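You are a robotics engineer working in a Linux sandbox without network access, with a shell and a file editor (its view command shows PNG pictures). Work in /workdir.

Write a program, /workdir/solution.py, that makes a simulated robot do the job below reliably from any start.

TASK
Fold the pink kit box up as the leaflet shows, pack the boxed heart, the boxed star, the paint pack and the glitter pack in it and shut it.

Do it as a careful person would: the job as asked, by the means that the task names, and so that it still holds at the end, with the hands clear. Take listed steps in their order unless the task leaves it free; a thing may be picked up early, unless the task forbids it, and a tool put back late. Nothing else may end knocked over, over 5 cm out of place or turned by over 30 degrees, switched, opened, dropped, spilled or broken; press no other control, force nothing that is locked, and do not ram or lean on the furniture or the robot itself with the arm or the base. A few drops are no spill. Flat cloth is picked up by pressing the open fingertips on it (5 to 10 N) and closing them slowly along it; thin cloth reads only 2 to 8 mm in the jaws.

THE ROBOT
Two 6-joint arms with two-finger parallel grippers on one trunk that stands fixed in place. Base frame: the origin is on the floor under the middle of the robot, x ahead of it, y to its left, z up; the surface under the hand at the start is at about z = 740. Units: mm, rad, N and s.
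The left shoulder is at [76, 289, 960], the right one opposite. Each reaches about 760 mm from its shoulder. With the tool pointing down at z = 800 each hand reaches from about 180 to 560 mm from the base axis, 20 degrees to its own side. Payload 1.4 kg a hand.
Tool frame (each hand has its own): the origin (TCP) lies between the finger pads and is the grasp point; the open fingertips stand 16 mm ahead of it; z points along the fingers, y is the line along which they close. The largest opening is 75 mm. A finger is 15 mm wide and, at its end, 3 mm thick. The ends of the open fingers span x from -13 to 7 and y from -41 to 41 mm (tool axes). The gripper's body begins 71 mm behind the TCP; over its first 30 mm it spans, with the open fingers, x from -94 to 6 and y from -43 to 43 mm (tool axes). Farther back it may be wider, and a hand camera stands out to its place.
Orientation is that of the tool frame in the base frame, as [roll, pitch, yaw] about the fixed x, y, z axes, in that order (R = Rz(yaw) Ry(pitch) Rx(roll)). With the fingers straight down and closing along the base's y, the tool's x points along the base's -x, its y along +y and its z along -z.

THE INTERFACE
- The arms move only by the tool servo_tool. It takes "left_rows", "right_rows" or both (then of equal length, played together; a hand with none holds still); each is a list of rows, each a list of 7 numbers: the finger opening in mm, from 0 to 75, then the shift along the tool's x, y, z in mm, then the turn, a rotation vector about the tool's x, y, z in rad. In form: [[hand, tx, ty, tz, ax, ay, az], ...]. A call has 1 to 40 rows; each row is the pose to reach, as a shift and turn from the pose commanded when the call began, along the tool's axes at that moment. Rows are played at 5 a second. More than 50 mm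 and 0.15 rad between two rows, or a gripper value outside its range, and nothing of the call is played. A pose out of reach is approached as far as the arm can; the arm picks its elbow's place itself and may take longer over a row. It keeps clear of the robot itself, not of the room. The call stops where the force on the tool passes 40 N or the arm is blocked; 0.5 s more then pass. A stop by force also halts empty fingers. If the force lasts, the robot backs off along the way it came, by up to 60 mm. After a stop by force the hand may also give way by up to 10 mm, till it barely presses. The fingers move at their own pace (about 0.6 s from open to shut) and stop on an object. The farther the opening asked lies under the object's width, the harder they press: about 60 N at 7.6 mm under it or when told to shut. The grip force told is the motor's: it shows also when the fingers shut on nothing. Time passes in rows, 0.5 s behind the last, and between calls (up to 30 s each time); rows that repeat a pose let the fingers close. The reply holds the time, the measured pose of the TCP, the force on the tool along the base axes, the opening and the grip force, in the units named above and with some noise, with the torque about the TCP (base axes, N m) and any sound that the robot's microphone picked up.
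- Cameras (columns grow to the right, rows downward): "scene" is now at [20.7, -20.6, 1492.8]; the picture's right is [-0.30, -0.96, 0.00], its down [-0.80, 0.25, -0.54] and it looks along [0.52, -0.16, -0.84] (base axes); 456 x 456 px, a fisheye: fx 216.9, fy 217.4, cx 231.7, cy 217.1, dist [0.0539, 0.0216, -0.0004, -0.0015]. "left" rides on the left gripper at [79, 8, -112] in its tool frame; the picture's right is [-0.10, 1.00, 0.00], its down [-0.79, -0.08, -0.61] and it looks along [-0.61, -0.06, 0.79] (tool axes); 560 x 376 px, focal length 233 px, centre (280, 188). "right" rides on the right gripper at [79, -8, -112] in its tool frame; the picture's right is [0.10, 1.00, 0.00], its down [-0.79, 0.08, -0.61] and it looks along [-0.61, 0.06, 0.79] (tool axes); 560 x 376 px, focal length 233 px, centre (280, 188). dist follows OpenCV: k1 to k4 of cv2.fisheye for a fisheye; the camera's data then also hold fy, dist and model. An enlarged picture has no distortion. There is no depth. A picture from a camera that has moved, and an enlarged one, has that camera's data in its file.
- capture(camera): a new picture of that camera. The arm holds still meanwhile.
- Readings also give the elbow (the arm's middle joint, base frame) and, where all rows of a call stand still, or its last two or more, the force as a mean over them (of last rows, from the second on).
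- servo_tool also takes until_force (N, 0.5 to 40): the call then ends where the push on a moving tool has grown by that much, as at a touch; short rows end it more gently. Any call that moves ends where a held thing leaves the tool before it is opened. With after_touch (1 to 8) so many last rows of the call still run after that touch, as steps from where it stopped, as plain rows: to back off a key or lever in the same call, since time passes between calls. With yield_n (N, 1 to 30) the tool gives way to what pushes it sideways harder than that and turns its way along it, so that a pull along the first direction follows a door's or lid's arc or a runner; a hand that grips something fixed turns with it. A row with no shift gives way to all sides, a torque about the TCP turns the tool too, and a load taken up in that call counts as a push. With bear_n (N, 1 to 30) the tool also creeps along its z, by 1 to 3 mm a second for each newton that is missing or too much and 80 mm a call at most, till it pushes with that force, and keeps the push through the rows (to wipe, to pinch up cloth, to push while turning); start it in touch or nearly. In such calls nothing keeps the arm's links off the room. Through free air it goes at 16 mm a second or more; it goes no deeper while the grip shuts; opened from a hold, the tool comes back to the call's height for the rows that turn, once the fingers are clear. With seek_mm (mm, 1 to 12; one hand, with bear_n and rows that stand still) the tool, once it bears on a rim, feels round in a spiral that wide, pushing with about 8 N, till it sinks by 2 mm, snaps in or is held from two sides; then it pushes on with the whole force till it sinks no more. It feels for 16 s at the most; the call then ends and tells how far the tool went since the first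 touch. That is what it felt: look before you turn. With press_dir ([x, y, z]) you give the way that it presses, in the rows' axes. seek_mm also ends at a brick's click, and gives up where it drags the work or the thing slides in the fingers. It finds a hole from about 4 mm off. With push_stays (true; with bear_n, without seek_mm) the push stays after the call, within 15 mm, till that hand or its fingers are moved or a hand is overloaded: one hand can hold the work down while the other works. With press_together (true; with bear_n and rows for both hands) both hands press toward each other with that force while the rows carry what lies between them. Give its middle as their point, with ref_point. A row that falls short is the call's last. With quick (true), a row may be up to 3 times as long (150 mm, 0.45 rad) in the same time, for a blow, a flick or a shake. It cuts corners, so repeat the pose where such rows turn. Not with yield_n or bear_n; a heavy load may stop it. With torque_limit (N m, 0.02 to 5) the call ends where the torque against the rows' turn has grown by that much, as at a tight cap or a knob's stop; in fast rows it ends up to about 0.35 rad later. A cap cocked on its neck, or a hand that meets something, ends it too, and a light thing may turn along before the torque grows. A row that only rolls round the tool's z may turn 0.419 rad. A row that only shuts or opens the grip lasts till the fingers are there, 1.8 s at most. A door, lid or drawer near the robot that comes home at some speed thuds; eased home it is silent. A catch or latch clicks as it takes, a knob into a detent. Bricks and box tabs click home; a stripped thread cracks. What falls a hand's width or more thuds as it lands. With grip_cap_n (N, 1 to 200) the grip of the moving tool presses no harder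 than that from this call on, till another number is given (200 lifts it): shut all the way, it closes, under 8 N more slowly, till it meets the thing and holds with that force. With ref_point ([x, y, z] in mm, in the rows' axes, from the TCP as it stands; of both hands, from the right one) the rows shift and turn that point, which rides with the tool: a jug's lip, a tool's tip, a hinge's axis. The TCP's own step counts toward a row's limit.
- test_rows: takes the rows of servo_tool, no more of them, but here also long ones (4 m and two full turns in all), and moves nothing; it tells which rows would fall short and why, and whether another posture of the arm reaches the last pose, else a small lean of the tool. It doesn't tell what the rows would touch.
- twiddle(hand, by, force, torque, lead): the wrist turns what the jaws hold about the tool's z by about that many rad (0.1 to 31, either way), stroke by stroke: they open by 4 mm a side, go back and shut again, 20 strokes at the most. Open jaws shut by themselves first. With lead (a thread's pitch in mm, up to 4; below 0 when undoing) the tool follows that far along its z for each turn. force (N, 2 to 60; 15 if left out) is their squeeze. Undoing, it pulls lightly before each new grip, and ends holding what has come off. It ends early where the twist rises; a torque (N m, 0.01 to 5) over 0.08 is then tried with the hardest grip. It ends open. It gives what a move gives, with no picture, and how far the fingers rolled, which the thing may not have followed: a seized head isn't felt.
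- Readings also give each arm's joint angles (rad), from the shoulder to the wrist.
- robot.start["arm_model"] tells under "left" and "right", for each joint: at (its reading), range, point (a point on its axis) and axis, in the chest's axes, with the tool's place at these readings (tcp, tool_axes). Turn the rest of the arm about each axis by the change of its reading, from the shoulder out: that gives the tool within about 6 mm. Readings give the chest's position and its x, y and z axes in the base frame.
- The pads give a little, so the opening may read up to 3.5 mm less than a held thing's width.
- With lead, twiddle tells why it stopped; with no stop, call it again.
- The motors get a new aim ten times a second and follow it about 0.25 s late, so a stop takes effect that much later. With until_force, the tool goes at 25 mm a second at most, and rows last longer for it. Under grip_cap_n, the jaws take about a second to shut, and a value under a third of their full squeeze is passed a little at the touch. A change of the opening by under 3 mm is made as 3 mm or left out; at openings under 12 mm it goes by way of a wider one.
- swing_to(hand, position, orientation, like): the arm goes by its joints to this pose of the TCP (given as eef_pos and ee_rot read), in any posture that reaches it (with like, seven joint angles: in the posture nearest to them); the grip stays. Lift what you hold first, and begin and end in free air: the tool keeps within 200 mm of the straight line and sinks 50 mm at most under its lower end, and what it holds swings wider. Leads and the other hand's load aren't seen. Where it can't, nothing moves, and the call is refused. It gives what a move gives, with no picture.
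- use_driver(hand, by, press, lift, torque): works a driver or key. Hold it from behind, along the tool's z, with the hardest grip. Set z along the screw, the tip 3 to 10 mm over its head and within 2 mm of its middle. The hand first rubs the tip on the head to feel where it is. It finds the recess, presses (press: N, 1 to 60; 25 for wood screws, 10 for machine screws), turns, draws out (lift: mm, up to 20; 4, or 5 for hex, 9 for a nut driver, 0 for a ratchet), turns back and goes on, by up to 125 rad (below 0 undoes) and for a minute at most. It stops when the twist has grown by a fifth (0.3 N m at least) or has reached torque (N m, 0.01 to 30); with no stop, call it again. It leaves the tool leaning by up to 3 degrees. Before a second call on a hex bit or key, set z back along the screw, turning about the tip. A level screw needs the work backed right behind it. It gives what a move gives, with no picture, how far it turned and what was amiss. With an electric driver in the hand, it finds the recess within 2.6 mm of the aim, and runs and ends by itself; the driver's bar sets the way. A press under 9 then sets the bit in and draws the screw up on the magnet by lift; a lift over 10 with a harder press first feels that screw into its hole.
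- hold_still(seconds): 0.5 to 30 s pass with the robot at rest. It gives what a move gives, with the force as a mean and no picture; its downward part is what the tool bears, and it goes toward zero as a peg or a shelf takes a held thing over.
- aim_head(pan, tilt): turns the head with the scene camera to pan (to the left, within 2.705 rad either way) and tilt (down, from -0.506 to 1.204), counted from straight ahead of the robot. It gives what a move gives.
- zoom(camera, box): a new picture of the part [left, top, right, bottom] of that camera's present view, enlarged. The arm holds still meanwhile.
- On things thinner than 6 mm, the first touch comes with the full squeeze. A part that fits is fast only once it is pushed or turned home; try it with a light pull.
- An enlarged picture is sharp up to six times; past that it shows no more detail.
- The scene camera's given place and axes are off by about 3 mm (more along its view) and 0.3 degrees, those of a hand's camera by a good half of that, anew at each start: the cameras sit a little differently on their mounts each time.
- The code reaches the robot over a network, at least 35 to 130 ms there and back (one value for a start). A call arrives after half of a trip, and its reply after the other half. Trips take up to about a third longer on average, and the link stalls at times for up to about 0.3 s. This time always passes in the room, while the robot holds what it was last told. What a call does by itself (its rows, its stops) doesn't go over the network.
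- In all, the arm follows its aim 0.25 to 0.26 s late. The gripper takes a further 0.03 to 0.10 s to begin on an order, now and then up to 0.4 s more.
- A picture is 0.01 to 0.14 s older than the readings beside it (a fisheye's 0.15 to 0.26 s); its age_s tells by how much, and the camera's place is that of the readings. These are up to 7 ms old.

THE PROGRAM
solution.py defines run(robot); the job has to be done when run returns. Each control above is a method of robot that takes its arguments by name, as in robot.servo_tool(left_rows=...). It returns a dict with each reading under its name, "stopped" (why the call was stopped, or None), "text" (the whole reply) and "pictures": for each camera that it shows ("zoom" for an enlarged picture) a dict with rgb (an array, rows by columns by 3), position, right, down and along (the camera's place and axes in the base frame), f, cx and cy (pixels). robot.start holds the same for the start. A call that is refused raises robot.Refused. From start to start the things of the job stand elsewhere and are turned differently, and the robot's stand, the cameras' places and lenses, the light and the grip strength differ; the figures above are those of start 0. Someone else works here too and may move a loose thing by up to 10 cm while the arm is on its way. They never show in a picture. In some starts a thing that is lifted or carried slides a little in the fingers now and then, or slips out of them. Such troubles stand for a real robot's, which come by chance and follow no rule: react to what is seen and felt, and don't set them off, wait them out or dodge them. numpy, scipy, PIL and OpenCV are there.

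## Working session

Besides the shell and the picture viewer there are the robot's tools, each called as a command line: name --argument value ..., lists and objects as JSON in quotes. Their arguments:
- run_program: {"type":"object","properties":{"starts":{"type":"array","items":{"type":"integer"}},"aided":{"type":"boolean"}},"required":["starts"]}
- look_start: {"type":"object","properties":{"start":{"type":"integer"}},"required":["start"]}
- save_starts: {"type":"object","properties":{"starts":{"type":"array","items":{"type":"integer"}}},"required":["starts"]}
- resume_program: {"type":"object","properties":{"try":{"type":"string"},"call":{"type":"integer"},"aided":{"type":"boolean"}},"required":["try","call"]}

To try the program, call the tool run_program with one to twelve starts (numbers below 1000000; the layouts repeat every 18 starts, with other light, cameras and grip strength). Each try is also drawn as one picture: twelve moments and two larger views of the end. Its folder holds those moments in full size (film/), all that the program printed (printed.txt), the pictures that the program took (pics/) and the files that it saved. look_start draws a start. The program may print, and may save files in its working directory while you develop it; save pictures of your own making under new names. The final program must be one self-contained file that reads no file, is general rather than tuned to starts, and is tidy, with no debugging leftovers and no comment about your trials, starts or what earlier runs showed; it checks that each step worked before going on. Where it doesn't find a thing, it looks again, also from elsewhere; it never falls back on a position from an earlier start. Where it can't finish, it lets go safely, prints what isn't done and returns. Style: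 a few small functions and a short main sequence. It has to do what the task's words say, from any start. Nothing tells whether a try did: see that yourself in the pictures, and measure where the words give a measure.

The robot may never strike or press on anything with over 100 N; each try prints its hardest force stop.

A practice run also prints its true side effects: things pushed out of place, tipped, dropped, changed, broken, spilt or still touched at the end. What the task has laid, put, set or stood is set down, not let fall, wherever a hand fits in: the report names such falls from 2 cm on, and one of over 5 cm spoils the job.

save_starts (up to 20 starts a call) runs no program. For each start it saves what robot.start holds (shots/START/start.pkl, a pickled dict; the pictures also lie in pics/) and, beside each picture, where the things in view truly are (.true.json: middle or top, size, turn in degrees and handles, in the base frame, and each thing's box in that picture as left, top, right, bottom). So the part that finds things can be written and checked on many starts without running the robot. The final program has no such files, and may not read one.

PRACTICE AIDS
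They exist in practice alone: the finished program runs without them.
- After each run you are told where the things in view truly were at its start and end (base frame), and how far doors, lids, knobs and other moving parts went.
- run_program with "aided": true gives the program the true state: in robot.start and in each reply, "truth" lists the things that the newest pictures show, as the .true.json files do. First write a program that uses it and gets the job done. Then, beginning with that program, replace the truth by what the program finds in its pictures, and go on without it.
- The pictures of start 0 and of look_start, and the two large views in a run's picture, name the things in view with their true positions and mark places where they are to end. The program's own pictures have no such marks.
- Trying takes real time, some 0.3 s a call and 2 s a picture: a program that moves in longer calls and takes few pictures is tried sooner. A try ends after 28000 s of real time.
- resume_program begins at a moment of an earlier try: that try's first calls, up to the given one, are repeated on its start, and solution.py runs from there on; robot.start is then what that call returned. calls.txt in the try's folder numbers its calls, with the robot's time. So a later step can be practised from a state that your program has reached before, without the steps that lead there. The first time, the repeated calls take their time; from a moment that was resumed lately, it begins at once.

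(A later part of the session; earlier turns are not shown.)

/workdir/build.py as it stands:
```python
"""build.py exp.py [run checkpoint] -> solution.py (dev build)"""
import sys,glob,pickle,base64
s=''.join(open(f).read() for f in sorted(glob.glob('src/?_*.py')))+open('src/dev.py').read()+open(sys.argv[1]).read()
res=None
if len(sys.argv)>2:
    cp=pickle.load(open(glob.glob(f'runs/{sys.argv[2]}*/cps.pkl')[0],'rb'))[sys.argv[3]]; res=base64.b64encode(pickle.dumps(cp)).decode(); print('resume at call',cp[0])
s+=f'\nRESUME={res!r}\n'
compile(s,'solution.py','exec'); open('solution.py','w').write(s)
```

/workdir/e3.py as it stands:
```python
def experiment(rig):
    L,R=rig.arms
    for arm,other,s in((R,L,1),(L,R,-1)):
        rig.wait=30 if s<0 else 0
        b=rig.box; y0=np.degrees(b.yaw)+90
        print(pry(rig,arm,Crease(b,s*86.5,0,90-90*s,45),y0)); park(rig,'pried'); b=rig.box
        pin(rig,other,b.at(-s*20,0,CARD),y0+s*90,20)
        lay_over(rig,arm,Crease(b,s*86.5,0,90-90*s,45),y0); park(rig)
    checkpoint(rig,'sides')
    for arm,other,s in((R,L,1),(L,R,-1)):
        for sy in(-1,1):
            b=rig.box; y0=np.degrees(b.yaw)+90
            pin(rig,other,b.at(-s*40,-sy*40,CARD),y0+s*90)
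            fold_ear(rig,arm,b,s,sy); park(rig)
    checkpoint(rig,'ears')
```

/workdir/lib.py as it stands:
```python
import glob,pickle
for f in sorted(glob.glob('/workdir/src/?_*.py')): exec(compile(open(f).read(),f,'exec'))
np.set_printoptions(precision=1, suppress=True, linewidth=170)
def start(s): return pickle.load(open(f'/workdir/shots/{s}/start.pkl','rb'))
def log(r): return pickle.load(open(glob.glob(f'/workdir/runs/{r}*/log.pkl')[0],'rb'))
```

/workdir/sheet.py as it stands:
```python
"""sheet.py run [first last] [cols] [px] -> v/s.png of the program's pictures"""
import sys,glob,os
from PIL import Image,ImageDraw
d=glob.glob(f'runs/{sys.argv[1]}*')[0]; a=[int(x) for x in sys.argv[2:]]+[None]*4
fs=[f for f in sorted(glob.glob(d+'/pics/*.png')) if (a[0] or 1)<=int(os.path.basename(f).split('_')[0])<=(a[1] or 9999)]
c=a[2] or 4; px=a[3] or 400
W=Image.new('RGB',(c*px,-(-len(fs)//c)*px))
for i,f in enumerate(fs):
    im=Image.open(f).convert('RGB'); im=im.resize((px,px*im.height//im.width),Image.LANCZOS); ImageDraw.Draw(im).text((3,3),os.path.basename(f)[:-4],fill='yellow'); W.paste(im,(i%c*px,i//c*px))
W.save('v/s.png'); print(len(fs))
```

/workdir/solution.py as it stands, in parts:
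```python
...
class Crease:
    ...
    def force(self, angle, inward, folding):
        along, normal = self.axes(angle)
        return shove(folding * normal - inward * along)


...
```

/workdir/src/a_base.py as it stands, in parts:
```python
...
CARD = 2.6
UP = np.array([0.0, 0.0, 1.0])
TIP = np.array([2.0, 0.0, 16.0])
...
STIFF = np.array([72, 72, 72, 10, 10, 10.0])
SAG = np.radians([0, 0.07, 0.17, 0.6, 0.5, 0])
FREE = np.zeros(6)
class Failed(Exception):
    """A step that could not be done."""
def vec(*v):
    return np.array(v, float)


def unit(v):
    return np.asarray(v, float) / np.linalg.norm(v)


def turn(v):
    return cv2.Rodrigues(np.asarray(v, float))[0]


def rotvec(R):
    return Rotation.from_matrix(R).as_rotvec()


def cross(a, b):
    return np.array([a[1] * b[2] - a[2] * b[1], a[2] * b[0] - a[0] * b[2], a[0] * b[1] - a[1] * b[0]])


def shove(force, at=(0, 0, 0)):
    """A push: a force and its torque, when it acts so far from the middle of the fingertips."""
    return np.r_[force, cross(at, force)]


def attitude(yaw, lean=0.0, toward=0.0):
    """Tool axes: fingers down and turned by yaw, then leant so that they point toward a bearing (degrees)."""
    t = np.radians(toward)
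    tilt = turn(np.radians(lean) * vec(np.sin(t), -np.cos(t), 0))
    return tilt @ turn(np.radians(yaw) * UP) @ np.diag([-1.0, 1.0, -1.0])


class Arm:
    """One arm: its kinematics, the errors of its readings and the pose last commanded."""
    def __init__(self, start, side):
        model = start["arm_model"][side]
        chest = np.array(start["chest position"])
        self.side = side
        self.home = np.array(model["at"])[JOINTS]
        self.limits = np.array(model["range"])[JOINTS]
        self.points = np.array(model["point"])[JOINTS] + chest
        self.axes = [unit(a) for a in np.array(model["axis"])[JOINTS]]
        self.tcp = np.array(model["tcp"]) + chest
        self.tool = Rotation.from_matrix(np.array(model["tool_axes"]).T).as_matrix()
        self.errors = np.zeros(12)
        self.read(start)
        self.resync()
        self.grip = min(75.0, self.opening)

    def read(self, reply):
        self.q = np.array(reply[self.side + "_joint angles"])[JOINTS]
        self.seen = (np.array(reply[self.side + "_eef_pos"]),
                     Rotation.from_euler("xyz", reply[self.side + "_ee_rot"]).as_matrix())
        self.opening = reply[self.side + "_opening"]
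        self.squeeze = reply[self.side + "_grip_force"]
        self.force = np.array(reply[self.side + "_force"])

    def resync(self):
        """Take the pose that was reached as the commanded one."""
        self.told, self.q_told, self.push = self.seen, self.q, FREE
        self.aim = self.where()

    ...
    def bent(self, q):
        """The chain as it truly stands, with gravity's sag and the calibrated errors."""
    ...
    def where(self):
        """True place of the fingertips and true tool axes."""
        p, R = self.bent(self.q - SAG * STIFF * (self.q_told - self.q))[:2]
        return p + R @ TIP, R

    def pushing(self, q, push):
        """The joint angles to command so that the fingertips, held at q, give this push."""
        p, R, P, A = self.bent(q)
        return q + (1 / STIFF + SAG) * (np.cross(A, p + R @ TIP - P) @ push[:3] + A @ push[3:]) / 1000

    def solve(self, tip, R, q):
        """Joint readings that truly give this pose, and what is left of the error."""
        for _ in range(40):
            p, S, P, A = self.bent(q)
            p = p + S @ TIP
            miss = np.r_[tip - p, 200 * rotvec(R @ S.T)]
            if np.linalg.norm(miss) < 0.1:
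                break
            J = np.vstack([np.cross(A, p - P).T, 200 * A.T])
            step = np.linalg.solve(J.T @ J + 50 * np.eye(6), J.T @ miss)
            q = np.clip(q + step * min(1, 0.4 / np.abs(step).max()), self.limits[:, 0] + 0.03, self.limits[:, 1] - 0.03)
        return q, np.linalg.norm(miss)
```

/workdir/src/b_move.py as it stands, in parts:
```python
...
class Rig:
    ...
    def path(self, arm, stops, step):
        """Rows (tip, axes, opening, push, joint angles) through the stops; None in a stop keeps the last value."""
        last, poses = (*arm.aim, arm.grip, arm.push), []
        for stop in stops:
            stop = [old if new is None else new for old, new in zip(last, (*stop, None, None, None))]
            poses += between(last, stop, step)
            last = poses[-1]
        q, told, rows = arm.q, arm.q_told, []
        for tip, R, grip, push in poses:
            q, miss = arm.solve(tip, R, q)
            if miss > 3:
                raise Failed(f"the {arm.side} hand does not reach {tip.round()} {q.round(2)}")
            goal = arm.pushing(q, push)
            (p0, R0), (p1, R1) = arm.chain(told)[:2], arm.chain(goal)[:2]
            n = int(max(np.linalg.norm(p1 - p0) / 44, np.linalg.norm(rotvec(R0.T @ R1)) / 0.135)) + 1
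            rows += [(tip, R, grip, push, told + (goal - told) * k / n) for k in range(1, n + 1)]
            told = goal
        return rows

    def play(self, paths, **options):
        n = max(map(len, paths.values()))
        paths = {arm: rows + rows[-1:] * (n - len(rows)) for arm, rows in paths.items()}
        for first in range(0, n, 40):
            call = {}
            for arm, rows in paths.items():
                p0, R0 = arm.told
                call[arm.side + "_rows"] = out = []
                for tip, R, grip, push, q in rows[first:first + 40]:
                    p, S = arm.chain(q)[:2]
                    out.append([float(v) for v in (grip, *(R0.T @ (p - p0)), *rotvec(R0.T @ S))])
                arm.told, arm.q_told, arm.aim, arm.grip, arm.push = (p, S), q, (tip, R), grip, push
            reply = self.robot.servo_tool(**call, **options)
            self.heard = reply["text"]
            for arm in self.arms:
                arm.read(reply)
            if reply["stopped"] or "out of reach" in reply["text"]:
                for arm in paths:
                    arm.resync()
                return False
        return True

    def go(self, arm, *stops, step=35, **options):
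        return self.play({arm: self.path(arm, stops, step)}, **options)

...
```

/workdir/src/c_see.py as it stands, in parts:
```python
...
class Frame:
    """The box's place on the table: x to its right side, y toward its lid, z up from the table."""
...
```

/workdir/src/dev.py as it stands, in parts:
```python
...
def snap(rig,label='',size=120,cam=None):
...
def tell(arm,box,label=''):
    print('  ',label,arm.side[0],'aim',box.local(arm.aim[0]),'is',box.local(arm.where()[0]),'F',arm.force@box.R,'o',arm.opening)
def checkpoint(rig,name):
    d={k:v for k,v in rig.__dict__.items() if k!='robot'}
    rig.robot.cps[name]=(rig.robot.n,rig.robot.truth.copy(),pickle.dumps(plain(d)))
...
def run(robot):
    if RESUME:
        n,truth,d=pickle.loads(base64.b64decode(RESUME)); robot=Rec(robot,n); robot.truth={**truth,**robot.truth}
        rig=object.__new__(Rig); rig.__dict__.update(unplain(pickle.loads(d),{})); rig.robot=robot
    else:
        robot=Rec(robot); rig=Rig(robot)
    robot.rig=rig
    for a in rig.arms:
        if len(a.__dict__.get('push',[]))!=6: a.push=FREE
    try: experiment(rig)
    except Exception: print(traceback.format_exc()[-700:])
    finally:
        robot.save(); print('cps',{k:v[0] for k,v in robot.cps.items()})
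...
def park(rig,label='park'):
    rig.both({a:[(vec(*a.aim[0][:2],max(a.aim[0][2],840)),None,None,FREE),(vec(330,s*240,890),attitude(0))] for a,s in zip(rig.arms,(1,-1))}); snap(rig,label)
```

resume_program --try "005_start8" --call 29 --aided true

```text
start 8: the program ran to its end; ended at 62 s after 5 calls; force stops 0; side effects: none; picture: runs/019_start8/film.png
truly, at the start (base frame, mm): pink kit box middle [373.0, 9.0, 741.0], turned -87.0 degrees; boxed heart middle [361.0, 209.0, 748.0], turned 75.0 degrees; pink kit box inside top [375.0, 9.0, 743.0], turned -87.0 degrees; boxed star middle [572.0, 210.0, 748.0], turned -112.0 degrees; paint pack middle [297.0, -260.0, 748.0], turned 64.0 degrees; glitter pack middle [399.0, -236.0, 748.0], turned -81.0 degrees; pink kit box right front ear middle [292.0, -105.0, 741.0], turned to -0.0 degrees (shut 90.0, open 0.0); pink kit box right side middle [379.0, -100.0, 741.0], turned to 0.0 degrees (shut 90.0, open 0.0); pink kit box front wall middle [289.0, 4.0, 741.0], turned to -0.0 degrees (shut 90.0, open 0.0); pink kit box wall top middle [263.0, 3.0, 741.0], turned to -0.0 degrees (shut 90.0, open 0.0); pink kit box inner wall middle [238.0, 2.0, 741.0], turned to 0.0 degrees (shut 90.0, open 0.0); pink kit box right back ear middle [463.0, -96.0, 741.0], turned to 0.0 degrees (shut 90.0, open 0.0); pink kit box back wall middle [458.0, 13.0, 741.0], turned to -0.0 degrees (shut 90.0, open 0.0); pink kit box right lid wing middle [544.0, -81.0, 741.0], turned to 0.0 degrees (shut 90.0, open 0.0); pink kit box left front ear middle [281.0, 113.0, 741.0], turned to -0.0 degrees (shut 90.0, open 0.0); pink kit box left side middle [368.0, 118.0, 741.0], turned to 0.0 degrees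 (shut 90.0, open 0.0)
truly, at the end (base frame, mm): pink kit box middle [373.0, 5.0, 741.0], turned -87.0 degrees; boxed heart middle [361.0, 209.0, 748.0], turned 75.0 degrees; pink kit box inside top [375.0, 5.0, 743.0], turned -87.0 degrees; boxed star middle [572.0, 210.0, 748.0], turned -112.0 degrees; paint pack middle [297.0, -260.0, 748.0], turned 64.0 degrees; glitter pack middle [399.0, -236.0, 748.0], turned -81.0 degrees; pink kit box right side middle [379.0, -103.0, 748.0], turned to 17.4 degrees (shut 90.0, open 0.0); pink kit box right back ear middle [463.0, -98.0, 748.0], turned to 0.1 degrees (shut 90.0, open 0.0); pink kit box right front ear middle [293.0, -108.0, 748.0], turned to 0.0 degrees (shut 90.0, open 0.0); pink kit box back wall middle [458.0, 9.0, 742.0], turned to 0.0 degrees (shut 90.0, open 0.0); pink kit box front wall middle [289.0, 0.0, 742.0], turned to 0.0 degrees (shut 90.0, open 0.0); pink kit box wall top middle [263.0, -1.0, 742.0], turned to -0.0 degrees (shut 90.0, open 0.0); pink kit box inner wall middle [238.0, -2.0, 742.0], turned to -0.0 degrees (shut 90.0, open 0.0); pink kit box right lid wing middle [544.0, -85.0, 742.0], turned to -0.0 degrees (shut 90.0, open 0.0); pink kit box lid middle [536.0, 14.0, 742.0], turned to -0.0 degrees (shut 90.0, open 0.0); pink kit box left side middle [368.0, 114.0, 742.0], turned to 0.0 degrees (shut 90.0, open 0.0)
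truly, parts that move: pink kit box right front ear turns from 90 (shut) to 0 (open) degrees: -0 at the start, -0 to -0 on the way, 0 at the end; pink kit box right side turns from 90 (shut) to 0 (open) degrees: 0 at the start, 0 to 44.4 on the way, 17.4 at the end; pink kit box front wall turns from 90 (shut) to 0 (open) degrees: -0 at the start, -0 to -0 on the way, 0 at the end; pink kit box wall top turns from 90 (shut) to 0 (open) degrees: -0 at the start, -0 to -0 on the way, -0 at the end; pink kit box inner wall turns from 90 (shut) to 0 (open) degrees: 0 at the start, 0 to 0 on the way, -0 at the end; pink kit box right back ear turns from 90 (shut) to 0 (open) degrees: 0 at the start, 0 to 0.1 on the way, 0.1 at the end; pink kit box back wall turns from 90 (shut) to 0 (open) degrees: -0 at the start, -0 to 0.2 on the way, 0 at the end; pink kit box right lid wing turns from 90 (shut) to 0 (open) degrees: 0 at the start, 0 to 0 on the way, -0 at the end
seat 66.6 1.8
bite 65.3 9.0
rolled 60.8 58.3 9.5
True
 park
    rig.both({a:[(vec(*a.aim[0][:2],max(a.aim[0][2],840)),None,None,FREE),(vec(330,s*240,890),attitude(0))] for a,s in zip(rig.arms,(1,-1))}); snap(rig,label)
    ~~~~~~~~^^^^^^^^^^^^^^^^^^^^^^^^^^^^^^^^^^^^^^^^^^^^^^^^^^^^^^^^^^^^^^^^^^^^^^^^^^^^^^^^^^^^^^^^^^^^^^^^^^^^^^^^^^^^^^^^^^^^^^^^^^^^^^^^^
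  File "solution.py", line 190, in both
    return self.play({arm: self.path(arm, way, step) for arm, way in stops.items()})
                           ~~~~~~~~~^^^^^^^^^^^^^^^^
  File "solution.py", line 156, in path
    raise Failed(f"the {arm.side} hand does not reach {tip.round()} {q.round(2)}")
<run_path>.Failed: the right hand does not reach [378. -84. 840.] [0.7 1.  0.9 1.5 1.9 0.6]

cps {}
```

```bash
cd /workdir && python3 - <<'E'
s=open('src/a_base.py').read()
a=s.index('    def solve(')
s=s[:a]+'''    def solve(self, tip, R, q):
        """Joint readings that truly give this pose, and the miss in mm and degrees: the tool's attitude gives way first."""
        low, high = self.limits[:, 0] + 0.04, self.limits[:, 1] - 0.04
        for _ in range(40):
            p, S, P, A = self.bent(q)
            p = p + S @ TIP
            miss = np.r_[tip - p, 15 * rotvec(R @ S.T)]
            J = np.vstack([np.cross(A, p - P).T, 15 * A.T])
            for _ in range(3):
                step = np.linalg.solve(J.T @ J + 3 * np.eye(6), J.T @ miss)
                J[:, ((q <= low) & (step < 0)) | ((q >= high) & (step > 0))] = 0
            q = np.clip(q + step / max(1, np.abs(step).max() / 0.3), low, high)
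            if np.abs(step).max() < 3e-4:
                break
        return q, np.linalg.norm(miss[:3]), np.degrees(np.linalg.norm(miss[3:]) / 15)
'''
s=s.replace("        return q + (1 / STIFF + SAG) * (np.cross(A, p + R @ TIP - P) @ push[:3] + A @ push[3:]) / 1000",
"""        torque = (np.cross(A, p + R @ TIP - P) @ push[:3] + A @ push[3:]) / 1000
        return np.clip(q + (1 / STIFF + SAG) * torque, self.limits[:, 0] + 0.02, self.limits[:, 1] - 0.02)""")
open('src/a_base.py','w').write(s)
s=open('src/b_move.py').read()
s=s.replace("""            q, miss = arm.solve(tip, R, q)
            if miss > 3:""","""            q, miss, askew = arm.solve(tip, R, q)
            if miss > 3 or askew > 45:""")
open('src/b_move.py','w').write(s)
E
python3 - <<'E'
exec(open('/workdir/lib.py').read())
import time
A=Arm(start(8),'right'); t=time.time()
for p,R in((vec(378,-84,840),attitude(0,27,-90)),(vec(600,0,760),attitude(0)),(vec(300,-84,770),attitude(178)),(vec(400,-84,770),attitude(10))):
    q,m,a=A.solve(p,R,A.q); print(q,round(m,2),round(a,1))
print(time.time()-t)
E
cd /workdir; python3 build.py e3.py 005 cal
```

```text
[0.7 1.  0.9 1.5 1.9 0.7] 0.03 1.1
[0.5 1.5 0.1 1.1 1.6 0.5] 27.99 21.8
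[ 0.9  0.4  2.2  0.5  1.7 -2. ] 0.12 11.2
[0.5 0.8 1.4 0.9 1.6 0.4] 0.01 0.0
0.1162114143371582
resume at call 29
```

resume_program --try "005_start8" --call 29 --aided true

```text
start 8: the program ran to its end; ended at 212 s after 70 calls; force stops 1, the hardest at 40 N; side effects: order box right back ear is still touched; picture: runs/020_start8/film.png
truly, at the start (base frame, mm): pink kit box middle [373.0, 9.0, 741.0], turned -87.0 degrees; boxed heart middle [361.0, 209.0, 748.0], turned 75.0 degrees; pink kit box inside top [375.0, 9.0, 743.0], turned -87.0 degrees; boxed star middle [572.0, 210.0, 748.0], turned -112.0 degrees; paint pack middle [297.0, -260.0, 748.0], turned 64.0 degrees; glitter pack middle [399.0, -236.0, 748.0], turned -81.0 degrees; pink kit box right front ear middle [292.0, -105.0, 741.0], turned to -0.0 degrees (shut 90.0, open 0.0); pink kit box right side middle [379.0, -100.0, 741.0], turned to 0.0 degrees (shut 90.0, open 0.0); pink kit box front wall middle [289.0, 4.0, 741.0], turned to -0.0 degrees (shut 90.0, open 0.0); pink kit box wall top middle [263.0, 3.0, 741.0], turned to -0.0 degrees (shut 90.0, open 0.0); pink kit box inner wall middle [238.0, 2.0, 741.0], turned to 0.0 degrees (shut 90.0, open 0.0); pink kit box right back ear middle [463.0, -96.0, 741.0], turned to 0.0 degrees (shut 90.0, open 0.0); pink kit box back wall middle [458.0, 13.0, 741.0], turned to -0.0 degrees (shut 90.0, open 0.0); pink kit box right lid wing middle [544.0, -81.0, 741.0], turned to 0.0 degrees (shut 90.0, open 0.0); pink kit box left front ear middle [281.0, 113.0, 741.0], turned to -0.0 degrees (shut 90.0, open 0.0); pink kit box left side middle [368.0, 118.0, 741.0], turned to 0.0 degrees (shut 90.0, open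 0.0)
truly, at the end (base frame, mm): pink kit box middle [264.0, -144.0, 852.0], turned -119.0 degrees; boxed heart middle [361.0, 208.0, 748.0], turned 75.0 degrees; pink kit box inside top [266.0, -144.0, 853.0], turned -119.0 degrees; boxed star middle [572.0, 210.0, 748.0], turned -112.0 degrees; paint pack middle [297.0, -260.0, 748.0], turned 64.0 degrees; glitter pack middle [399.0, -236.0, 748.0], turned -81.0 degrees; pink kit box right back ear middle [307.0, -239.0, 904.0], turned to 38.2 degrees (shut 90.0, open 0.0); pink kit box right lid wing middle [355.0, -313.0, 877.0], turned to 0.6 degrees (shut 90.0, open 0.0); pink kit box back wall middle [329.0, -195.0, 834.0], turned to 1.1 degrees (shut 90.0, open 0.0); pink kit box right side middle [238.0, -204.0, 926.0], turned to 65.3 degrees (shut 90.0, open 0.0); pink kit box lid middle [391.0, -242.0, 819.0], turned to 1.3 degrees (shut 90.0, open 0.0); pink kit box right front ear middle [194.0, -140.0, 937.0], turned to 54.9 degrees (shut 90.0, open 0.0); pink kit box lid flap middle [449.0, -286.0, 805.0], turned to 0.3 degrees (shut 90.0, open 0.0); pink kit box left back ear middle [375.0, -116.0, 780.0], turned to 0.9 degrees (shut 90.0, open 0.0); pink kit box left lid wing middle [431.0, -174.0, 759.0], turned to 0.1 degrees (shut 90.0, open 0.0); pink kit box front wall middle [200.0, -93.0, 871.0], turned to -0.2 degrees (shut 90.0, open 0.0)
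truly, parts that move: pink kit box right front ear turns from 90 (shut) to 0 (open) degrees: -0 at the start, -1.4 to 101.3 on the way, 54.9 at the end; pink kit box right side turns from 90 (shut) to 0 (open) degrees: 0 at the start, 0 to 135 on the way, 65.3 at the end; pink kit box front wall turns from 90 (shut) to 0 (open) degrees: -0 at the start, -0.9 to 11.5 on the way, -0.2 at the end; pink kit box wall top turns from 90 (shut) to 0 (open) degrees: -0 at the start, -0 to 1.5 on the way, 1.1 at the end; pink kit box inner wall turns from 90 (shut) to 0 (open) degrees: 0 at the start, 0 to 0 on the way, 0 at the end; pink kit box right back ear turns from 90 (shut) to 0 (open) degrees: 0 at the start, -1.4 to 67.5 on the way, 38.2 at the end; pink kit box back wall turns from 90 (shut) to 0 (open) degrees: -0 at the start, -0.9 to 14.1 on the way, 1.1 at the end; pink kit box right lid wing turns from 90 (shut) to 0 (open) degrees: 0 at the start, 0 to 0.6 on the way, 0.6 at the end
] -87 t0 | LS=52 RS=90 RF~55 RB=67
  [79] right hand out of reach, approached as far as the arm can: row 1 (row 1: the arm would meet the other arm; short by 5.0 mm and 0.122 rad)
  [80] right hand out of reach, approached as far as the arm can: row 1 (row 1: the arm would meet the other arm; short by 18.0 mm and 0.0 rad)
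81 park: box [356  17 742] -88 t0 | LS=52 RS=75 RF~55 RB=46
  [85] left hand out of reach, approached as far as the arm can: row 3 (row 3: the arm would meet the robot's body; short by 15.0 mm and 0.0 rad)
ear 44.2 0.2
  [86] left hand out of reach, approached as far as the arm can: row 1 (row 1: the arm would meet the robot's body; short by 27.0 mm and 0.105 rad)
    l aim [-106.4 -107.5   61.2] is [-106.4 -107.5   61.2] F [ 1.8  1.2 -0.2] o 26.4
87 swung: box [327  40 757] -100 t14 | LS=19 RS=78 LF=1 RF~55 RB=41 WT=1 BW=14
  [88] left hand out of reach, approached as far as the arm can: row 15 (row 15: the arm would meet the other arm; short by 7.0 mm and 0.105 rad)
  [89] left hand out of reach, approached as far as the arm can: row 2 (row 2: the arm would meet the other arm; short by 14.0 mm and 0.0 rad) | right hand out of reach, approached as far as the arm can: row 2 (row 2: the arm would meet the other arm; short by 21.0 m
90 park: box [322  40 758] -99 t14 | LS=20 RS=78 LF=1 RF=55 RB=42 WT=1 BW=13
  [91] right hand out of reach, approached as far as the arm can: row 1 (row 1: the arm would meet the other arm; short by 30.0 mm and 0.017 rad)
  [92] right hand out of reach, approached as far as the arm can: row 1 (row 1: the arm would meet the other arm; short by 18.0 mm and 0.0 rad)
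  [93] left hand out of reach, approached as far as the arm can: row 1 (row 1: the arm would meet the other arm; short by 16.0 mm and 0.122 rad)
  [94] left hand out of reach, approached as far as the arm can: row 1 (row 1: the arm would meet the other arm; short by 16.0 mm and 0.087 rad)
ear 44.0 0.0
  [95] left hand out of reach, approached as far as the arm can: row 1 (row 1: the arm would meet the other arm; short by 32.0 mm and 0.07 rad)
    l aim [-35.  -17.1  84.9] is [-35.  -17.1  84.9] F [-0.1 -1.1  0.8] o 28.1
96 swung: box [322  40 758] -99 t14 | LS=21 RS=79 LF=1 RF=55 RB=42 WT=1 BW=13
  [97] left hand out of reach, approached as far as the arm can: row 1 (row 1: the arm would meet the other arm; short by 7.0 mm and 0.122 rad)
99 park: box [ 264 -144  852] -119 t40 | LS~21 RS=65 LF~1 RF=55 RB=38 WT~1 BW=1 LID=1
cps {'sides': 63, 'ears': 99}
```

```bash
cd /workdir && head -42 runs/020_start8/printed.txt | cut -c1-230; python3 sheet.py 020 1 105 4 400
```

```text
seat 66.6 1.5
bite 65.3 9.3
rolled 60.8 58.0 9.1
True
36 pried: box [373   5 741] -87 t0 | RS=18
   low r aim [147.5  -0.    6.3] is [147.4   0.8   7.5] F [ 0.1 -0.2  2. ] o 0.0
    r aim [66.7  0.  23.2] is [66.  -1.8 25.3] F [ 4.3 -1.8  4.9] o 0.0
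42 over: box [373   5 741] -87 t0 | RS=135 RF=-1 RB=-1
45 park: box [369  10 742] -87 t0 | RS=70 RF=-1 RB=-1
seat 68.5 1.3
  [48] stopped in row 6 (left hand): the force on the tool passed its limit at 40 N (the readings are from after the stop); the commanded pose is now the measured one
bite 65.5 0.0
rolled 61.0 53.4 9.0
False
52 pried: box [368  13 741] -88 t0 | LS=16 RS=70 RF=-1 RB=-1
   low l aim [-147.5    0.     6.3] is [-148.8    2.8    7.7] F [-0.6 -1.3  2.5] o 0.0
    l aim [-66.7  -0.   23.2] is [-89.3  -2.6   9.8] F [-6.2 -0.6  3.7] o 0.0
58 over: box [368  12 741] -88 t0 | LS=90 RS=70 RF=-1 RB=-1
60 waited: box [368  12 741] -87 t0 | LS=90 RS=70 RF=-1 RB=-1
63 park: box [364   7 741] -87 t0 | LS=52 RS=70 RF=-1 RB=-1
  [67] right hand out of reach, approached as far as the arm can: row 4 (row 4: the arm would meet the robot's body; short by 10.0 mm and 0.0 rad)
ear 43.5 0.1
  [68] right hand out of reach, approached as far as the arm can: row 17 (row 17: the arm would meet the other arm; short by 5.0 mm and 0.105 rad)
    r aim [ 50.3 -49.9  26.1] is [ 50.3 -49.9  26.1] F [0.9 0.4 1.5] o 2.7
69 swung: box [363   7 741] -87 t0 | LS=52 RS=80 RF=101 RB~-1
  [70] right hand out of reach, approached as far as the arm can: row 1 (row 1: the arm would meet the other arm; short by 5.0 mm and 0.122 rad)
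72 park: box [363   9 741] -87 t0 | LS=52 RS=65 RF=55 RB=-1
ear 20.6 0.9
  [77] right hand out of reach, approached as far as the arm can: row 10 (row 10: the arm would meet the other arm; short by 4.0 mm and 0.087 rad)
    r aim [51.7 73.6 28.2] is [51.7 73.6 28.2] F [-1.3  1.8  0.9] o 2.6
78 swung: box [363   9 741] -87 t0 | LS=52 RS=90 RF~55 RB=67
  [79] right hand out of reach, approached as far as the arm can: row 1 (row 1: the arm would meet the other arm; short by 5.0 mm and 0.122 rad)
  [80] right hand out of reach, approached as far as the arm can: row 1 (row 1: the arm would meet the other arm; short by 18.0 mm and 0.0 rad)
81 park: box [356  17 742] -88 t0 | LS=52 RS=75 RF~55 RB=46
  [85] left hand out of reach, approached as far as the arm can: row 3 (row 3: the arm would meet the robot's body; short by 15.0 mm and 0.0 rad)
ear 44.2 0.2
  [86] left hand out of reach, approached as far as the arm can: row 1 (row 1: the arm would meet the robot's body; short by 27.0 mm and 0.105 rad)
    l aim [-106.4 -107.5   61.2] is [-106.4 -107.5   61.2] F [ 1.8  1.2 -0.2] o 26.4
87 swung: box [327  40 757] -100 t14 | LS=19 RS=78 LF=1 RF~55 RB=41 WT=1 BW=14
  [88] left hand out of reach, approached as far as the arm can: row 15 (row 15: the arm would meet the other arm; short by 7.0 mm and 0.105 rad)
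  [89] left hand out of reach, approached as far as the arm can: row 2 (row 2: the arm would meet the other arm; short by 14.0 mm and 0.0 rad) | right hand out of reach, approached as far as the arm can: row 2 (row 2: the arm woul
90 park: box [322  40 758] -99 t14 | LS=20 RS=78 LF=1 RF=55 RB=42 WT=1 BW=13
11
```

View /workdir/v/s.png

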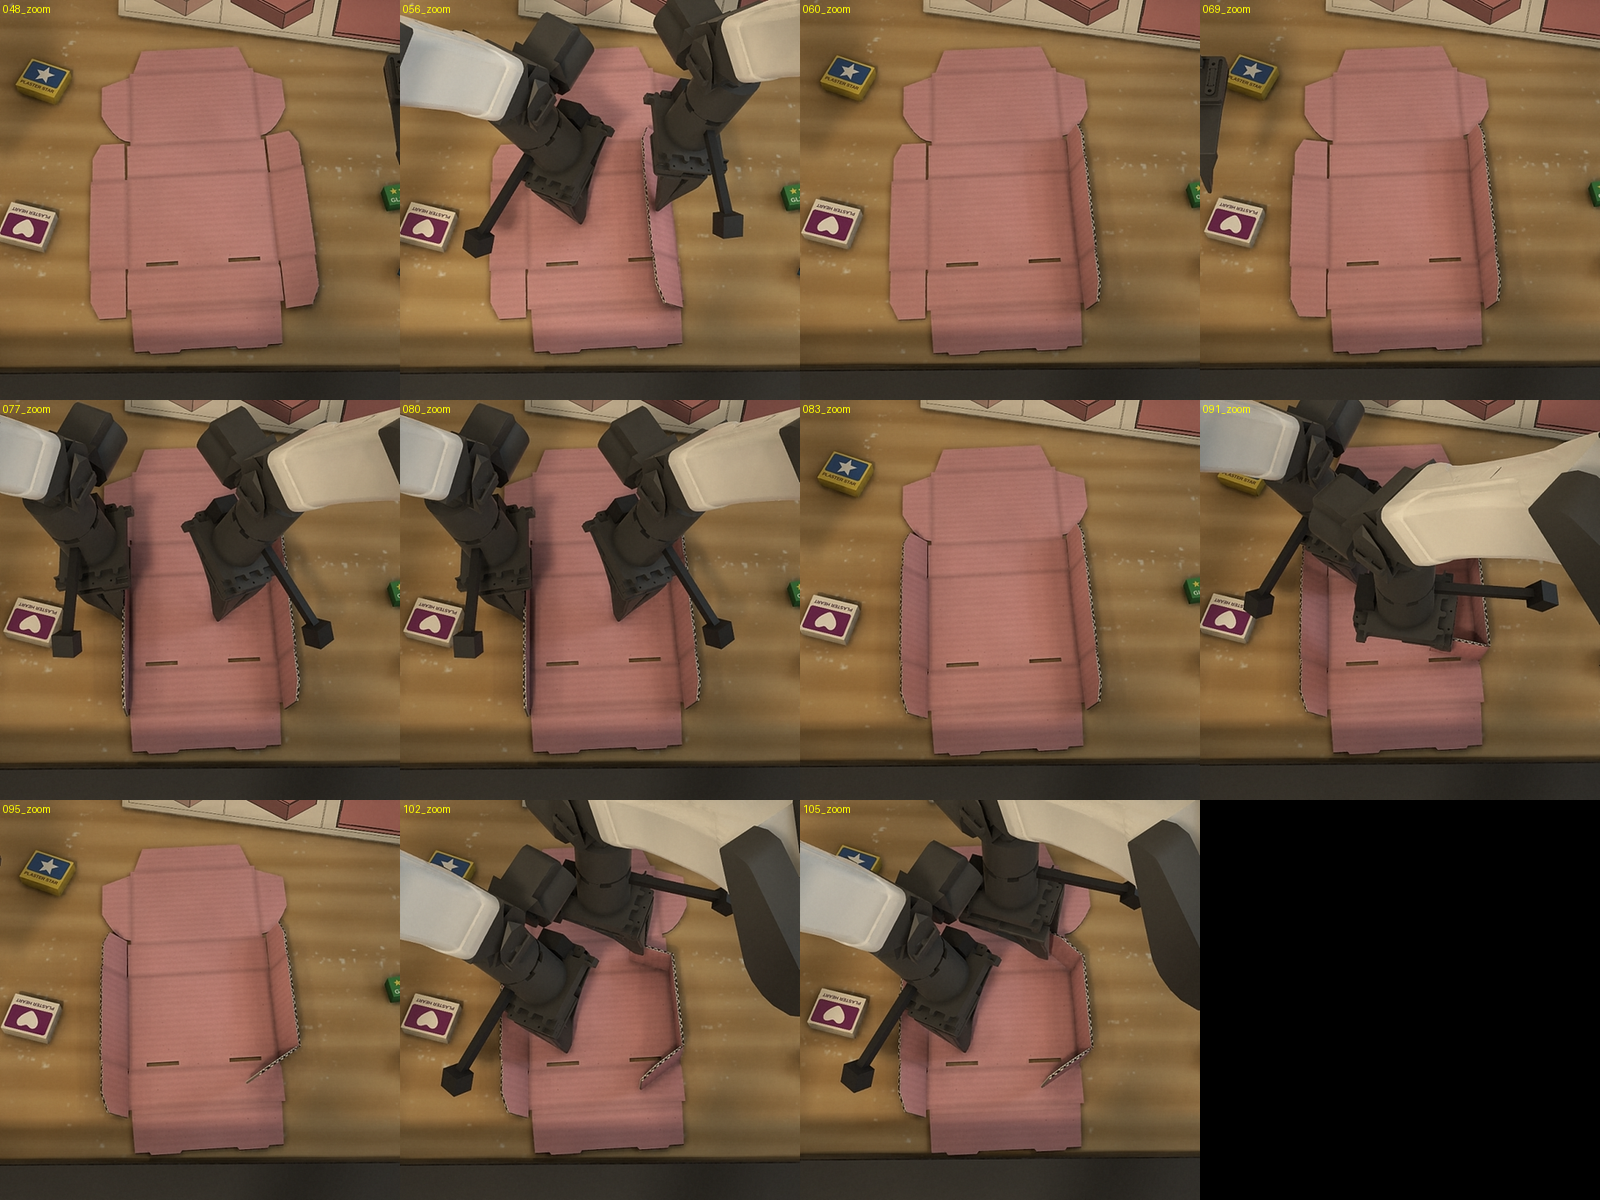

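```bash
cd /workdir
python3 - <<'E'
s=open('src/b_move.py').read()
s=s.replace('''                for arm in paths:
                    arm.resync()
                return False
        return True
''','''                for arm in paths:
                    arm.resync()
                raise Failed("a move was stopped: " + (reply["stopped"] or "out of reach"))
''')
s=s.replace("return self.play(","self.play(")
s+='''

def strain(arm, poses):
    """How far, in degrees, the tool's attitude has to give way along these poses."""
    q, worst = arm.rest, 0
    for tip, R, *_ in poses:
        q, miss, askew = arm.solve(tip, R, q)
        worst = max(worst, askew + 10 * miss)
    return worst


def bearing(v):
    return np.degrees(np.arctan2(v[1], v[0]))


def wrap(angle, period=360):
    return (angle + period / 2) % period - period / 2


def heading(arm, point, yaw):
    """Of the two yaws that close the fingers along the same line, the one that suits the wrist."""
    ahead = bearing(point - arm.points[0])
    return ahead + wrap(yaw - ahead, 180)
'''
open('src/b_move.py','w').write(s)
s=open('src/a_base.py').read()
s=s.replace("        self.errors = np.zeros(12)\n","        self.errors = np.zeros(12)\n        self.rest = vec(0, 0.8, 1.4, 0.9, 1.57, 0)\n")
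open('src/a_base.py','w').write(s)
s=open('src/dev.py').read()
s=s.replace("    robot.rig=rig\n","    robot.rig=rig\n    for a in rig.arms: a.rest=vec(0, 0.8, 1.4, 0.9, 1.57, 0)\n")
s=s.replace("print(traceback.format_exc()[-700:])","print('\\n'.join(l[:150] for l in traceback.format_exc().split('\\n') if l.startswith('  File') or not l.startswith(' '))[-500:]); snap(rig,'error')")
s=s.replace("vec(330,s*240,890)","vec(330,s*330,900)")
s+='''def true_items(rig):
    rig.robot.capture(camera='scene'); T=rig.robot.truth
    return {n:Frame(*T[n]['centre'][:2],np.radians(T[n]['yaw'])) for n in ITEMS}
'''
open('src/dev.py','w').write(s)
E
cat > src/e_fold.py <<'E'


class Crease:
    """A crease of the flat blank: a point on it, the way its flap lies and the flap's length."""

    def __init__(self, box, x, y, way, length):
        self.point, self.length = box.at(x, y, CARD / 2), length
        self.bearing = np.degrees(box.yaw) + way
        self.out = turn(np.radians(self.bearing) * UP)[:, 0]

    def axes(self, angle):
        a = np.radians(angle)
        return np.cos(a) * self.out + np.sin(a) * UP, np.cos(a) * UP - np.sin(a) * self.out

    def at(self, angle, radius, under=0.0):
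        along, normal = self.axes(angle)
        return self.point + radius * along - under * normal

    def angle(self, p):
        return np.degrees(np.arctan2(p[2] - self.point[2], (p - self.point) @ self.out))

    def tool(self, arm, lean, tilt=0):
        """Fingers closing across the crease, leant outward by lean and along the crease by tilt."""
        yaw = heading(arm, self.point, self.bearing + 90)
        return attitude(yaw, lean, self.bearing) @ turn(vec(0, -np.radians(tilt), 0))


def pin(rig, arm, point, force=14, lean=30):
    """Holds the card down with the shut fingertips, the hand leaning back to its own side."""
    s = 1 if arm is rig.right else -1
    R = attitude(s * 30, lean, s * 80)
    rig.go(arm, (point + 80 * UP, R, 0, FREE))
    rig.go(arm, (point,), (None, None, None, shove(-force * UP)), step=18)


def pry(rig, arm, crease, rise=45, press=23, squeeze=11):
    """One fingertip pins the card behind the crease; the other's pad takes the flap's edge and rolls it up."""
    def straddle(roll, opening, ask, push):
        half = (opening / 2 + 1.5) * crease.axes(roll)[0]
        return foot + half, crease.tool(arm, roll, tilt), ask, shove(-push * UP, -half * (roll > -2))

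    def rolling():
        for a in range(0, rise + 1, 3):
            d = crease.at(a, crease.length) - foot
            opening = np.linalg.norm(d) - 1.5
            yield straddle(np.degrees(np.arcsin(unit(d)[2])), opening, opening - 9, press)

    behind = min(24, 69 - crease.length)
    foot, span = crease.at(0, -behind, -CARD / 2), behind + crease.length - 1.5
    for tilt in (0, 10, 20, 30):
        if strain(arm, list(rolling())[::5]) < 1:
            break
    tip, R = straddle(-3, span + 7, 0, 0)[:2]
    rig.go(arm, (tip + 70 * UP, R, span + 7, FREE), (tip + 10 * UP,), grip_cap_n=squeeze)
    rig.go(arm, (tip, R, None, shove(-8 * UP)), (None, None, span), (None,), step=5)
    seat = arm.opening
    rig.go(arm, (None, None, None, shove(-press * UP)), (None, None, span - 8), (None,), (None,))
    bite = arm.opening
    way = list(rolling())
    rig.go(arm, *way)
    held = arm.squeeze > 4 and arm.opening > way[-1][2] - 4
    print('pry tilt', tilt, 'span', span, seat, bite, 'end', round(way[-1][2] + 9, 1), arm.opening, arm.squeeze, arm.force[2], held)
    rig.go(arm, (None, None, 75), (None, None, None, FREE), (arm.aim[0] + 50 * UP,), grip_cap_n=200)
    return held


def lay_over(rig, arm, crease, upto, lean, torque, hold=15):
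    """Pushes a pried flap up by its edge, lays it over and keeps it there till the crease has set."""
    def pushing(angle):
        now = np.interp(angle, [70, 150], [lean, min(lean, 10)])
        face, depth = max(angle, 73 - now), np.interp(angle, [15, 60], [0.2, 0.3]) * crease.length
        along, normal = crease.axes(face)
        way = max(angle, face - 12)
        lever = crease.length * np.cos(np.radians(way - angle)) if angle < face else crease.length - depth
        return (crease.at(angle, crease.length) - depth * along - 4 * normal, crease.tool(arm, -now), 0,
                shove((torque / lever + 1) * crease.axes(way)[1]))

    R = crease.tool(arm, -lean)
    rig.go(arm, (crease.at(0, crease.length + 16, -70), R, 0, FREE))
    rig.go(arm, (crease.at(0, crease.length + 14, -3),), step=15)
    rig.go(arm, (pushing(15)[0],), *map(pushing, range(20, upto + 1, 8)), pushing(upto), step=8)
    tell(arm, rig.box, 'angle %.0f' % crease.angle(arm.where()[0])); snap(rig, 'over')
    rig.robot.hold_still(seconds=hold)
    rig.go(arm, *[(crease.at(a, 0.75 * crease.length, 4), None, 0, FREE) for a in range(upto - 20, 60, -20)],
           (crease.at(65, crease.length + 25, 10),), step=15)


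def carry(rig, arm, box, side, goal):
    """Takes the box by a standing side and slides it to the goal."""
    grip = vec(side * 88, 0, 26)
    yaw = heading(arm, box.at(*grip), np.degrees(box.yaw) + 90) - np.degrees(box.yaw)
    middle, swing = vec(0, 49, 0), np.radians(wrap(np.degrees(goal.yaw - box.yaw)))
    a, b = box.at(*middle), goal.at(*middle)
    way = []
    for t in np.linspace(0, 1, 11):
        now = box.yaw + swing * t
        centre = a + (b - a) * t - vec(25 * np.sin(np.pi * t ** 0.5), 0, 0)
        way.append((centre + turn(now * UP) @ (grip - middle), attitude(yaw + np.degrees(now))))
    print('carry', strain(arm, way))
    tip, R = way[0]
    rig.go(arm, (tip + 70 * UP + box.R @ vec(side * 4, 0, 0), R, 45, FREE))
    rig.go(arm, (tip + box.R @ vec(side * 4, 0, 0),), (tip, R, 0), (None,), (None,), step=15, grip_cap_n=30)
    print(arm.opening)
    rig.go(arm, *way, step=15)
    rig.go(arm, (None, None, 35), (None,), (arm.aim[0] + 70 * UP,), grip_cap_n=200)


def fold_ear(rig, arm, box, sx, sy, upto=145, hold=10):
    """Takes a standing ear by its faces and swings it in, well past square."""
    def along(angle):
        return box.R @ vec(-sx * np.sin(np.radians(angle)), sy * np.cos(np.radians(angle)), 0)

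    def swung(angle, opening, height=29, out=0):
        tip = box.at(sx * (86.5 + out), sy * 58.5, height) + 40 * along(angle)
        ahead = bearing(tip - arm.points[0])
        return tip, attitude(np.clip(midway + sx * sy * (angle - 75), ahead - 108, ahead + 108)), opening, FREE

    midway = heading(arm, box.at(sx * 86.5, sy * 58.5, 0), bearing(along(75)))
    rig.go(arm, swung(0, 44, 85, 5), grip_cap_n=12)
    rig.go(arm, swung(0, 44, 29, 5), swung(10, 20, out=2), swung(20, 0), (None,), (None,), step=15)
    grip = arm.opening
    rig.go(arm, *[swung(a, 0) for a in range(35, upto + 1, 10)])
    tell(arm, box, 'ear %.1f' % grip); snap(rig, 'swung')
    rig.robot.hold_still(seconds=hold)
    rig.go(arm, *[swung(a, 0) for a in range(upto - 15, 84, -15)], swung(85, 30), (None,), swung(85, 30, 85), grip_cap_n=200)
E
cat > src/f_pack.py <<'E'


ITEMS = {"boxed heart": (56, 46), "boxed star": (56, 46), "paint pack": (75, 26), "glitter pack": (40, 26)}


def move_item(rig, arm, name, item, goal):
    yaw = heading(arm, item.origin, np.degrees(item.yaw))
    rig.go(arm, (item.at(0, 0, 90), attitude(yaw), 75, FREE))
    rig.go(arm, (item.at(0, 0, 5),), (None, None, 0), (None,), (None,), step=20, grip_cap_n=20)
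    print(name, arm.opening)
    R = attitude(heading(arm, goal.origin, np.degrees(goal.yaw)))
    rig.go(arm, (item.at(0, 0, 80),), (goal.at(0, 0, 80), R))
    rig.go(arm, (goal.at(0, 0, 6),), (None, None, ITEMS[name][1] + 12), (None,), (goal.at(0, 0, 90),), step=20, grip_cap_n=200)
E
cat > e3.py <<'E'
def experiment(rig):
    L,R=rig.arms
    it=true_items(rig)
    for n,a,g in(('boxed heart',L,(340,320)),('boxed star',L,(440,320)),('paint pack',R,(340,-400)),('glitter pack',R,(440,-400))):
        move_item(rig,a,n,it[n],Frame(*g,0))
    park(rig); checkpoint(rig,'cleared')
    for arm,other,s,lean in((R,L,1,35),(L,R,-1,0)):
        b=rig.box
        pry(rig,arm,Crease(b,s*86.5,0,90-90*s,45)); park(rig,'pried'); b=rig.box
        pin(rig,other,b.at(-s*15,0,CARD),20,25)
        lay_over(rig,arm,Crease(b,s*86.5,0,90-90*s,45),140,lean,150); park(rig)
    checkpoint(rig,'sides')
    carry(rig,L,rig.box,-1,Frame(390,0,np.pi)); park(rig); checkpoint(rig,'turned')
    for arm,other,sy in((L,R,-1),(R,L,1)):
        b=rig.box
        pin(rig,other,b.at(0,-sy*140,CARD))
        for sx in(1,-1): fold_ear(rig,arm,b,sx,sy)
        park(rig)
    checkpoint(rig,'ears')
E
python3 build.py e3.py 005 cal
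```

```text
resume at call 29
```

resume_program --try "005_start8" --call 29 --aided true

```text
start 8: the program ran to its end; ended at 251 s after 65 calls; force stops 1, the hardest at 40 N; side effects: order box right front ear is still touched; glitter pack was let fall 2 cm into its place; picture: runs/021_start8/film.png
truly, at the start (base frame, mm): pink kit box middle [373.0, 9.0, 741.0], turned -87.0 degrees; boxed heart middle [361.0, 209.0, 748.0], turned 75.0 degrees; pink kit box inside top [375.0, 9.0, 743.0], turned -87.0 degrees; boxed star middle [572.0, 210.0, 748.0], turned -112.0 degrees; paint pack middle [297.0, -260.0, 748.0], turned 64.0 degrees; glitter pack middle [399.0, -236.0, 748.0], turned -81.0 degrees; pink kit box right front ear middle [292.0, -105.0, 741.0], turned to -0.0 degrees (shut 90.0, open 0.0); pink kit box right side middle [379.0, -100.0, 741.0], turned to 0.0 degrees (shut 90.0, open 0.0); pink kit box front wall middle [289.0, 4.0, 741.0], turned to -0.0 degrees (shut 90.0, open 0.0); pink kit box wall top middle [263.0, 3.0, 741.0], turned to -0.0 degrees (shut 90.0, open 0.0); pink kit box inner wall middle [238.0, 2.0, 741.0], turned to 0.0 degrees (shut 90.0, open 0.0); pink kit box right back ear middle [463.0, -96.0, 741.0], turned to 0.0 degrees (shut 90.0, open 0.0); pink kit box back wall middle [458.0, 13.0, 741.0], turned to -0.0 degrees (shut 90.0, open 0.0); pink kit box right lid wing middle [544.0, -81.0, 741.0], turned to 0.0 degrees (shut 90.0, open 0.0); pink kit box left front ear middle [281.0, 113.0, 741.0], turned to -0.0 degrees (shut 90.0, open 0.0); pink kit box left side middle [368.0, 118.0, 741.0], turned to 0.0 degrees (shut 90.0, open 0.0)
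truly, at the end (base frame, mm): pink kit box middle [387.0, 3.0, 742.0], turned -178.0 degrees; boxed heart middle [344.0, 317.0, 748.0], turned 180.0 degrees; pink kit box inside top [387.0, 1.0, 743.0], turned -178.0 degrees; boxed star middle [574.0, 276.0, 748.0], turned -110.0 degrees; paint pack middle [341.0, -395.0, 748.0], turned 0.0 degrees; glitter pack middle [440.0, -395.0, 748.0], turned -180.0 degrees; pink kit box right front ear middle [316.0, 81.0, 765.0], turned to 39.8 degrees (shut 90.0, open 0.0); pink kit box lid middle [392.0, -160.0, 742.0], turned to 0.0 degrees (shut 90.0, open 0.0); pink kit box back wall middle [389.0, -82.0, 741.0], turned to 0.4 degrees (shut 90.0, open 0.0); pink kit box front wall middle [385.0, 87.0, 743.0], turned to 0.2 degrees (shut 90.0, open 0.0); pink kit box wall top middle [384.0, 113.0, 743.0], turned to -0.0 degrees (shut 90.0, open 0.0); pink kit box inner wall middle [383.0, 138.0, 743.0], turned to -0.0 degrees (shut 90.0, open 0.0); pink kit box lid flap middle [394.0, -235.0, 742.0], turned to 0.1 degrees (shut 90.0, open 0.0); pink kit box right side middle [300.0, 0.0, 765.0], turned to 89.0 degrees (shut 90.0, open 0.0); pink kit box right lid wing middle [293.0, -166.0, 742.0], turned to 0.5 degrees (shut 90.0, open 0.0); pink kit box left lid wing middle [490.0, -160.0, 742.0], turned to 0.2 degrees (shut 90.0, open 0.0)
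truly, parts that move: pink kit box right front ear turns from 90 (shut) to 0 (open) degrees: -0 at the start, -6.3 to 39.9 on the way, 39.8 at the end; pink kit box right side turns from 90 (shut) to 0 (open) degrees: 0 at the start, 0 to 137.5 on the way, 89 at the end; pink kit box front wall turns from 90 (shut) to 0 (open) degrees: -0 at the start, -0 to 0.3 on the way, 0.2 at the end; pink kit box wall top turns from 90 (shut) to 0 (open) degrees: -0 at the start, -0 to -0 on the way, -0 at the end; pink kit box inner wall turns from 90 (shut) to 0 (open) degrees: 0 at the start, 0 to 0 on the way, -0 at the end; pink kit box right back ear turns from 90 (shut) to 0 (open) degrees: 0 at the start, -6.3 to 0.2 on the way, -0.9 at the end; pink kit box back wall turns from 90 (shut) to 0 (open) degrees: -0 at the start, -0.2 to 0.4 on the way, 0.4 at the end; pink kit box right lid wing turns from 90 (shut) to 0 (open) degrees: 0 at the start, 0 to 0.5 on the way, 0.5 at the end
boxed heart 45.1
boxed star 0.0
paint pack 25.3
glitter pack 25.2
48 park: box [373   9 741] -87 t0 | 
pry tilt 0 span 67.5 68.5 63.8 end 62.1 57.5 6.9 25.3 True
55 pried: box [374   4 741] -87 t0 | RS=18
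   angle 134 r aim [64.9  0.  24.6] is [60.6 -1.3 28.6] F [ 3.5 -2.2  4.8] o 0.0
61 over: box [374   5 741] -87 t0 | RS=137 RF=-4 RB=-4
65 park: box [370   9 741] -87 t0 | RS=82
pry tilt 0 span 67.5 67.2 61.5 end 62.1 53.0 6.4 25.0 True
72 pried: box [369  12 741] -87 t0 | LS=17 RS=82
   angle 133 l aim [-64.9  -0.   24.6] is [-59.    1.9  30.4] F [-4.1 -0.3  5.6] o 0.0
78 over: box [369  12 741] -87 t0 | LS=137 RS=82 LF=-5 LB=-5
82 park: box [363   5 741] -87 t0 | LS=82 RS=81
carry 0.11718378596824529
20.4
88 park: box [388   2 742] -179 t0 | LS~82 RS~81
  [93] stopped in row 5 (right hand): the force on the tool passed its limit at 40 N (the readings are from after the stop); the commanded pose is now the measured one
Traceback (most recent call last):
  File "solution.py", line 570, in run
  File "solution.py", line 597, in experiment
  File "solution.py", line 485, in fold_ear
  File "solution.py", line 191, in go
  File "solution.py", line 188, in play
<run_path>.Failed: a move was stopped: stopped in row 5 (right hand): the force on the tool passed its limit at 40 N (the readings are from after the 

94 error: box [387   3 742] -178 t0 | LS~82 RS=89 RF=40
cps {'cleared': 48, 'sides': 82, 'turned': 88}
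```

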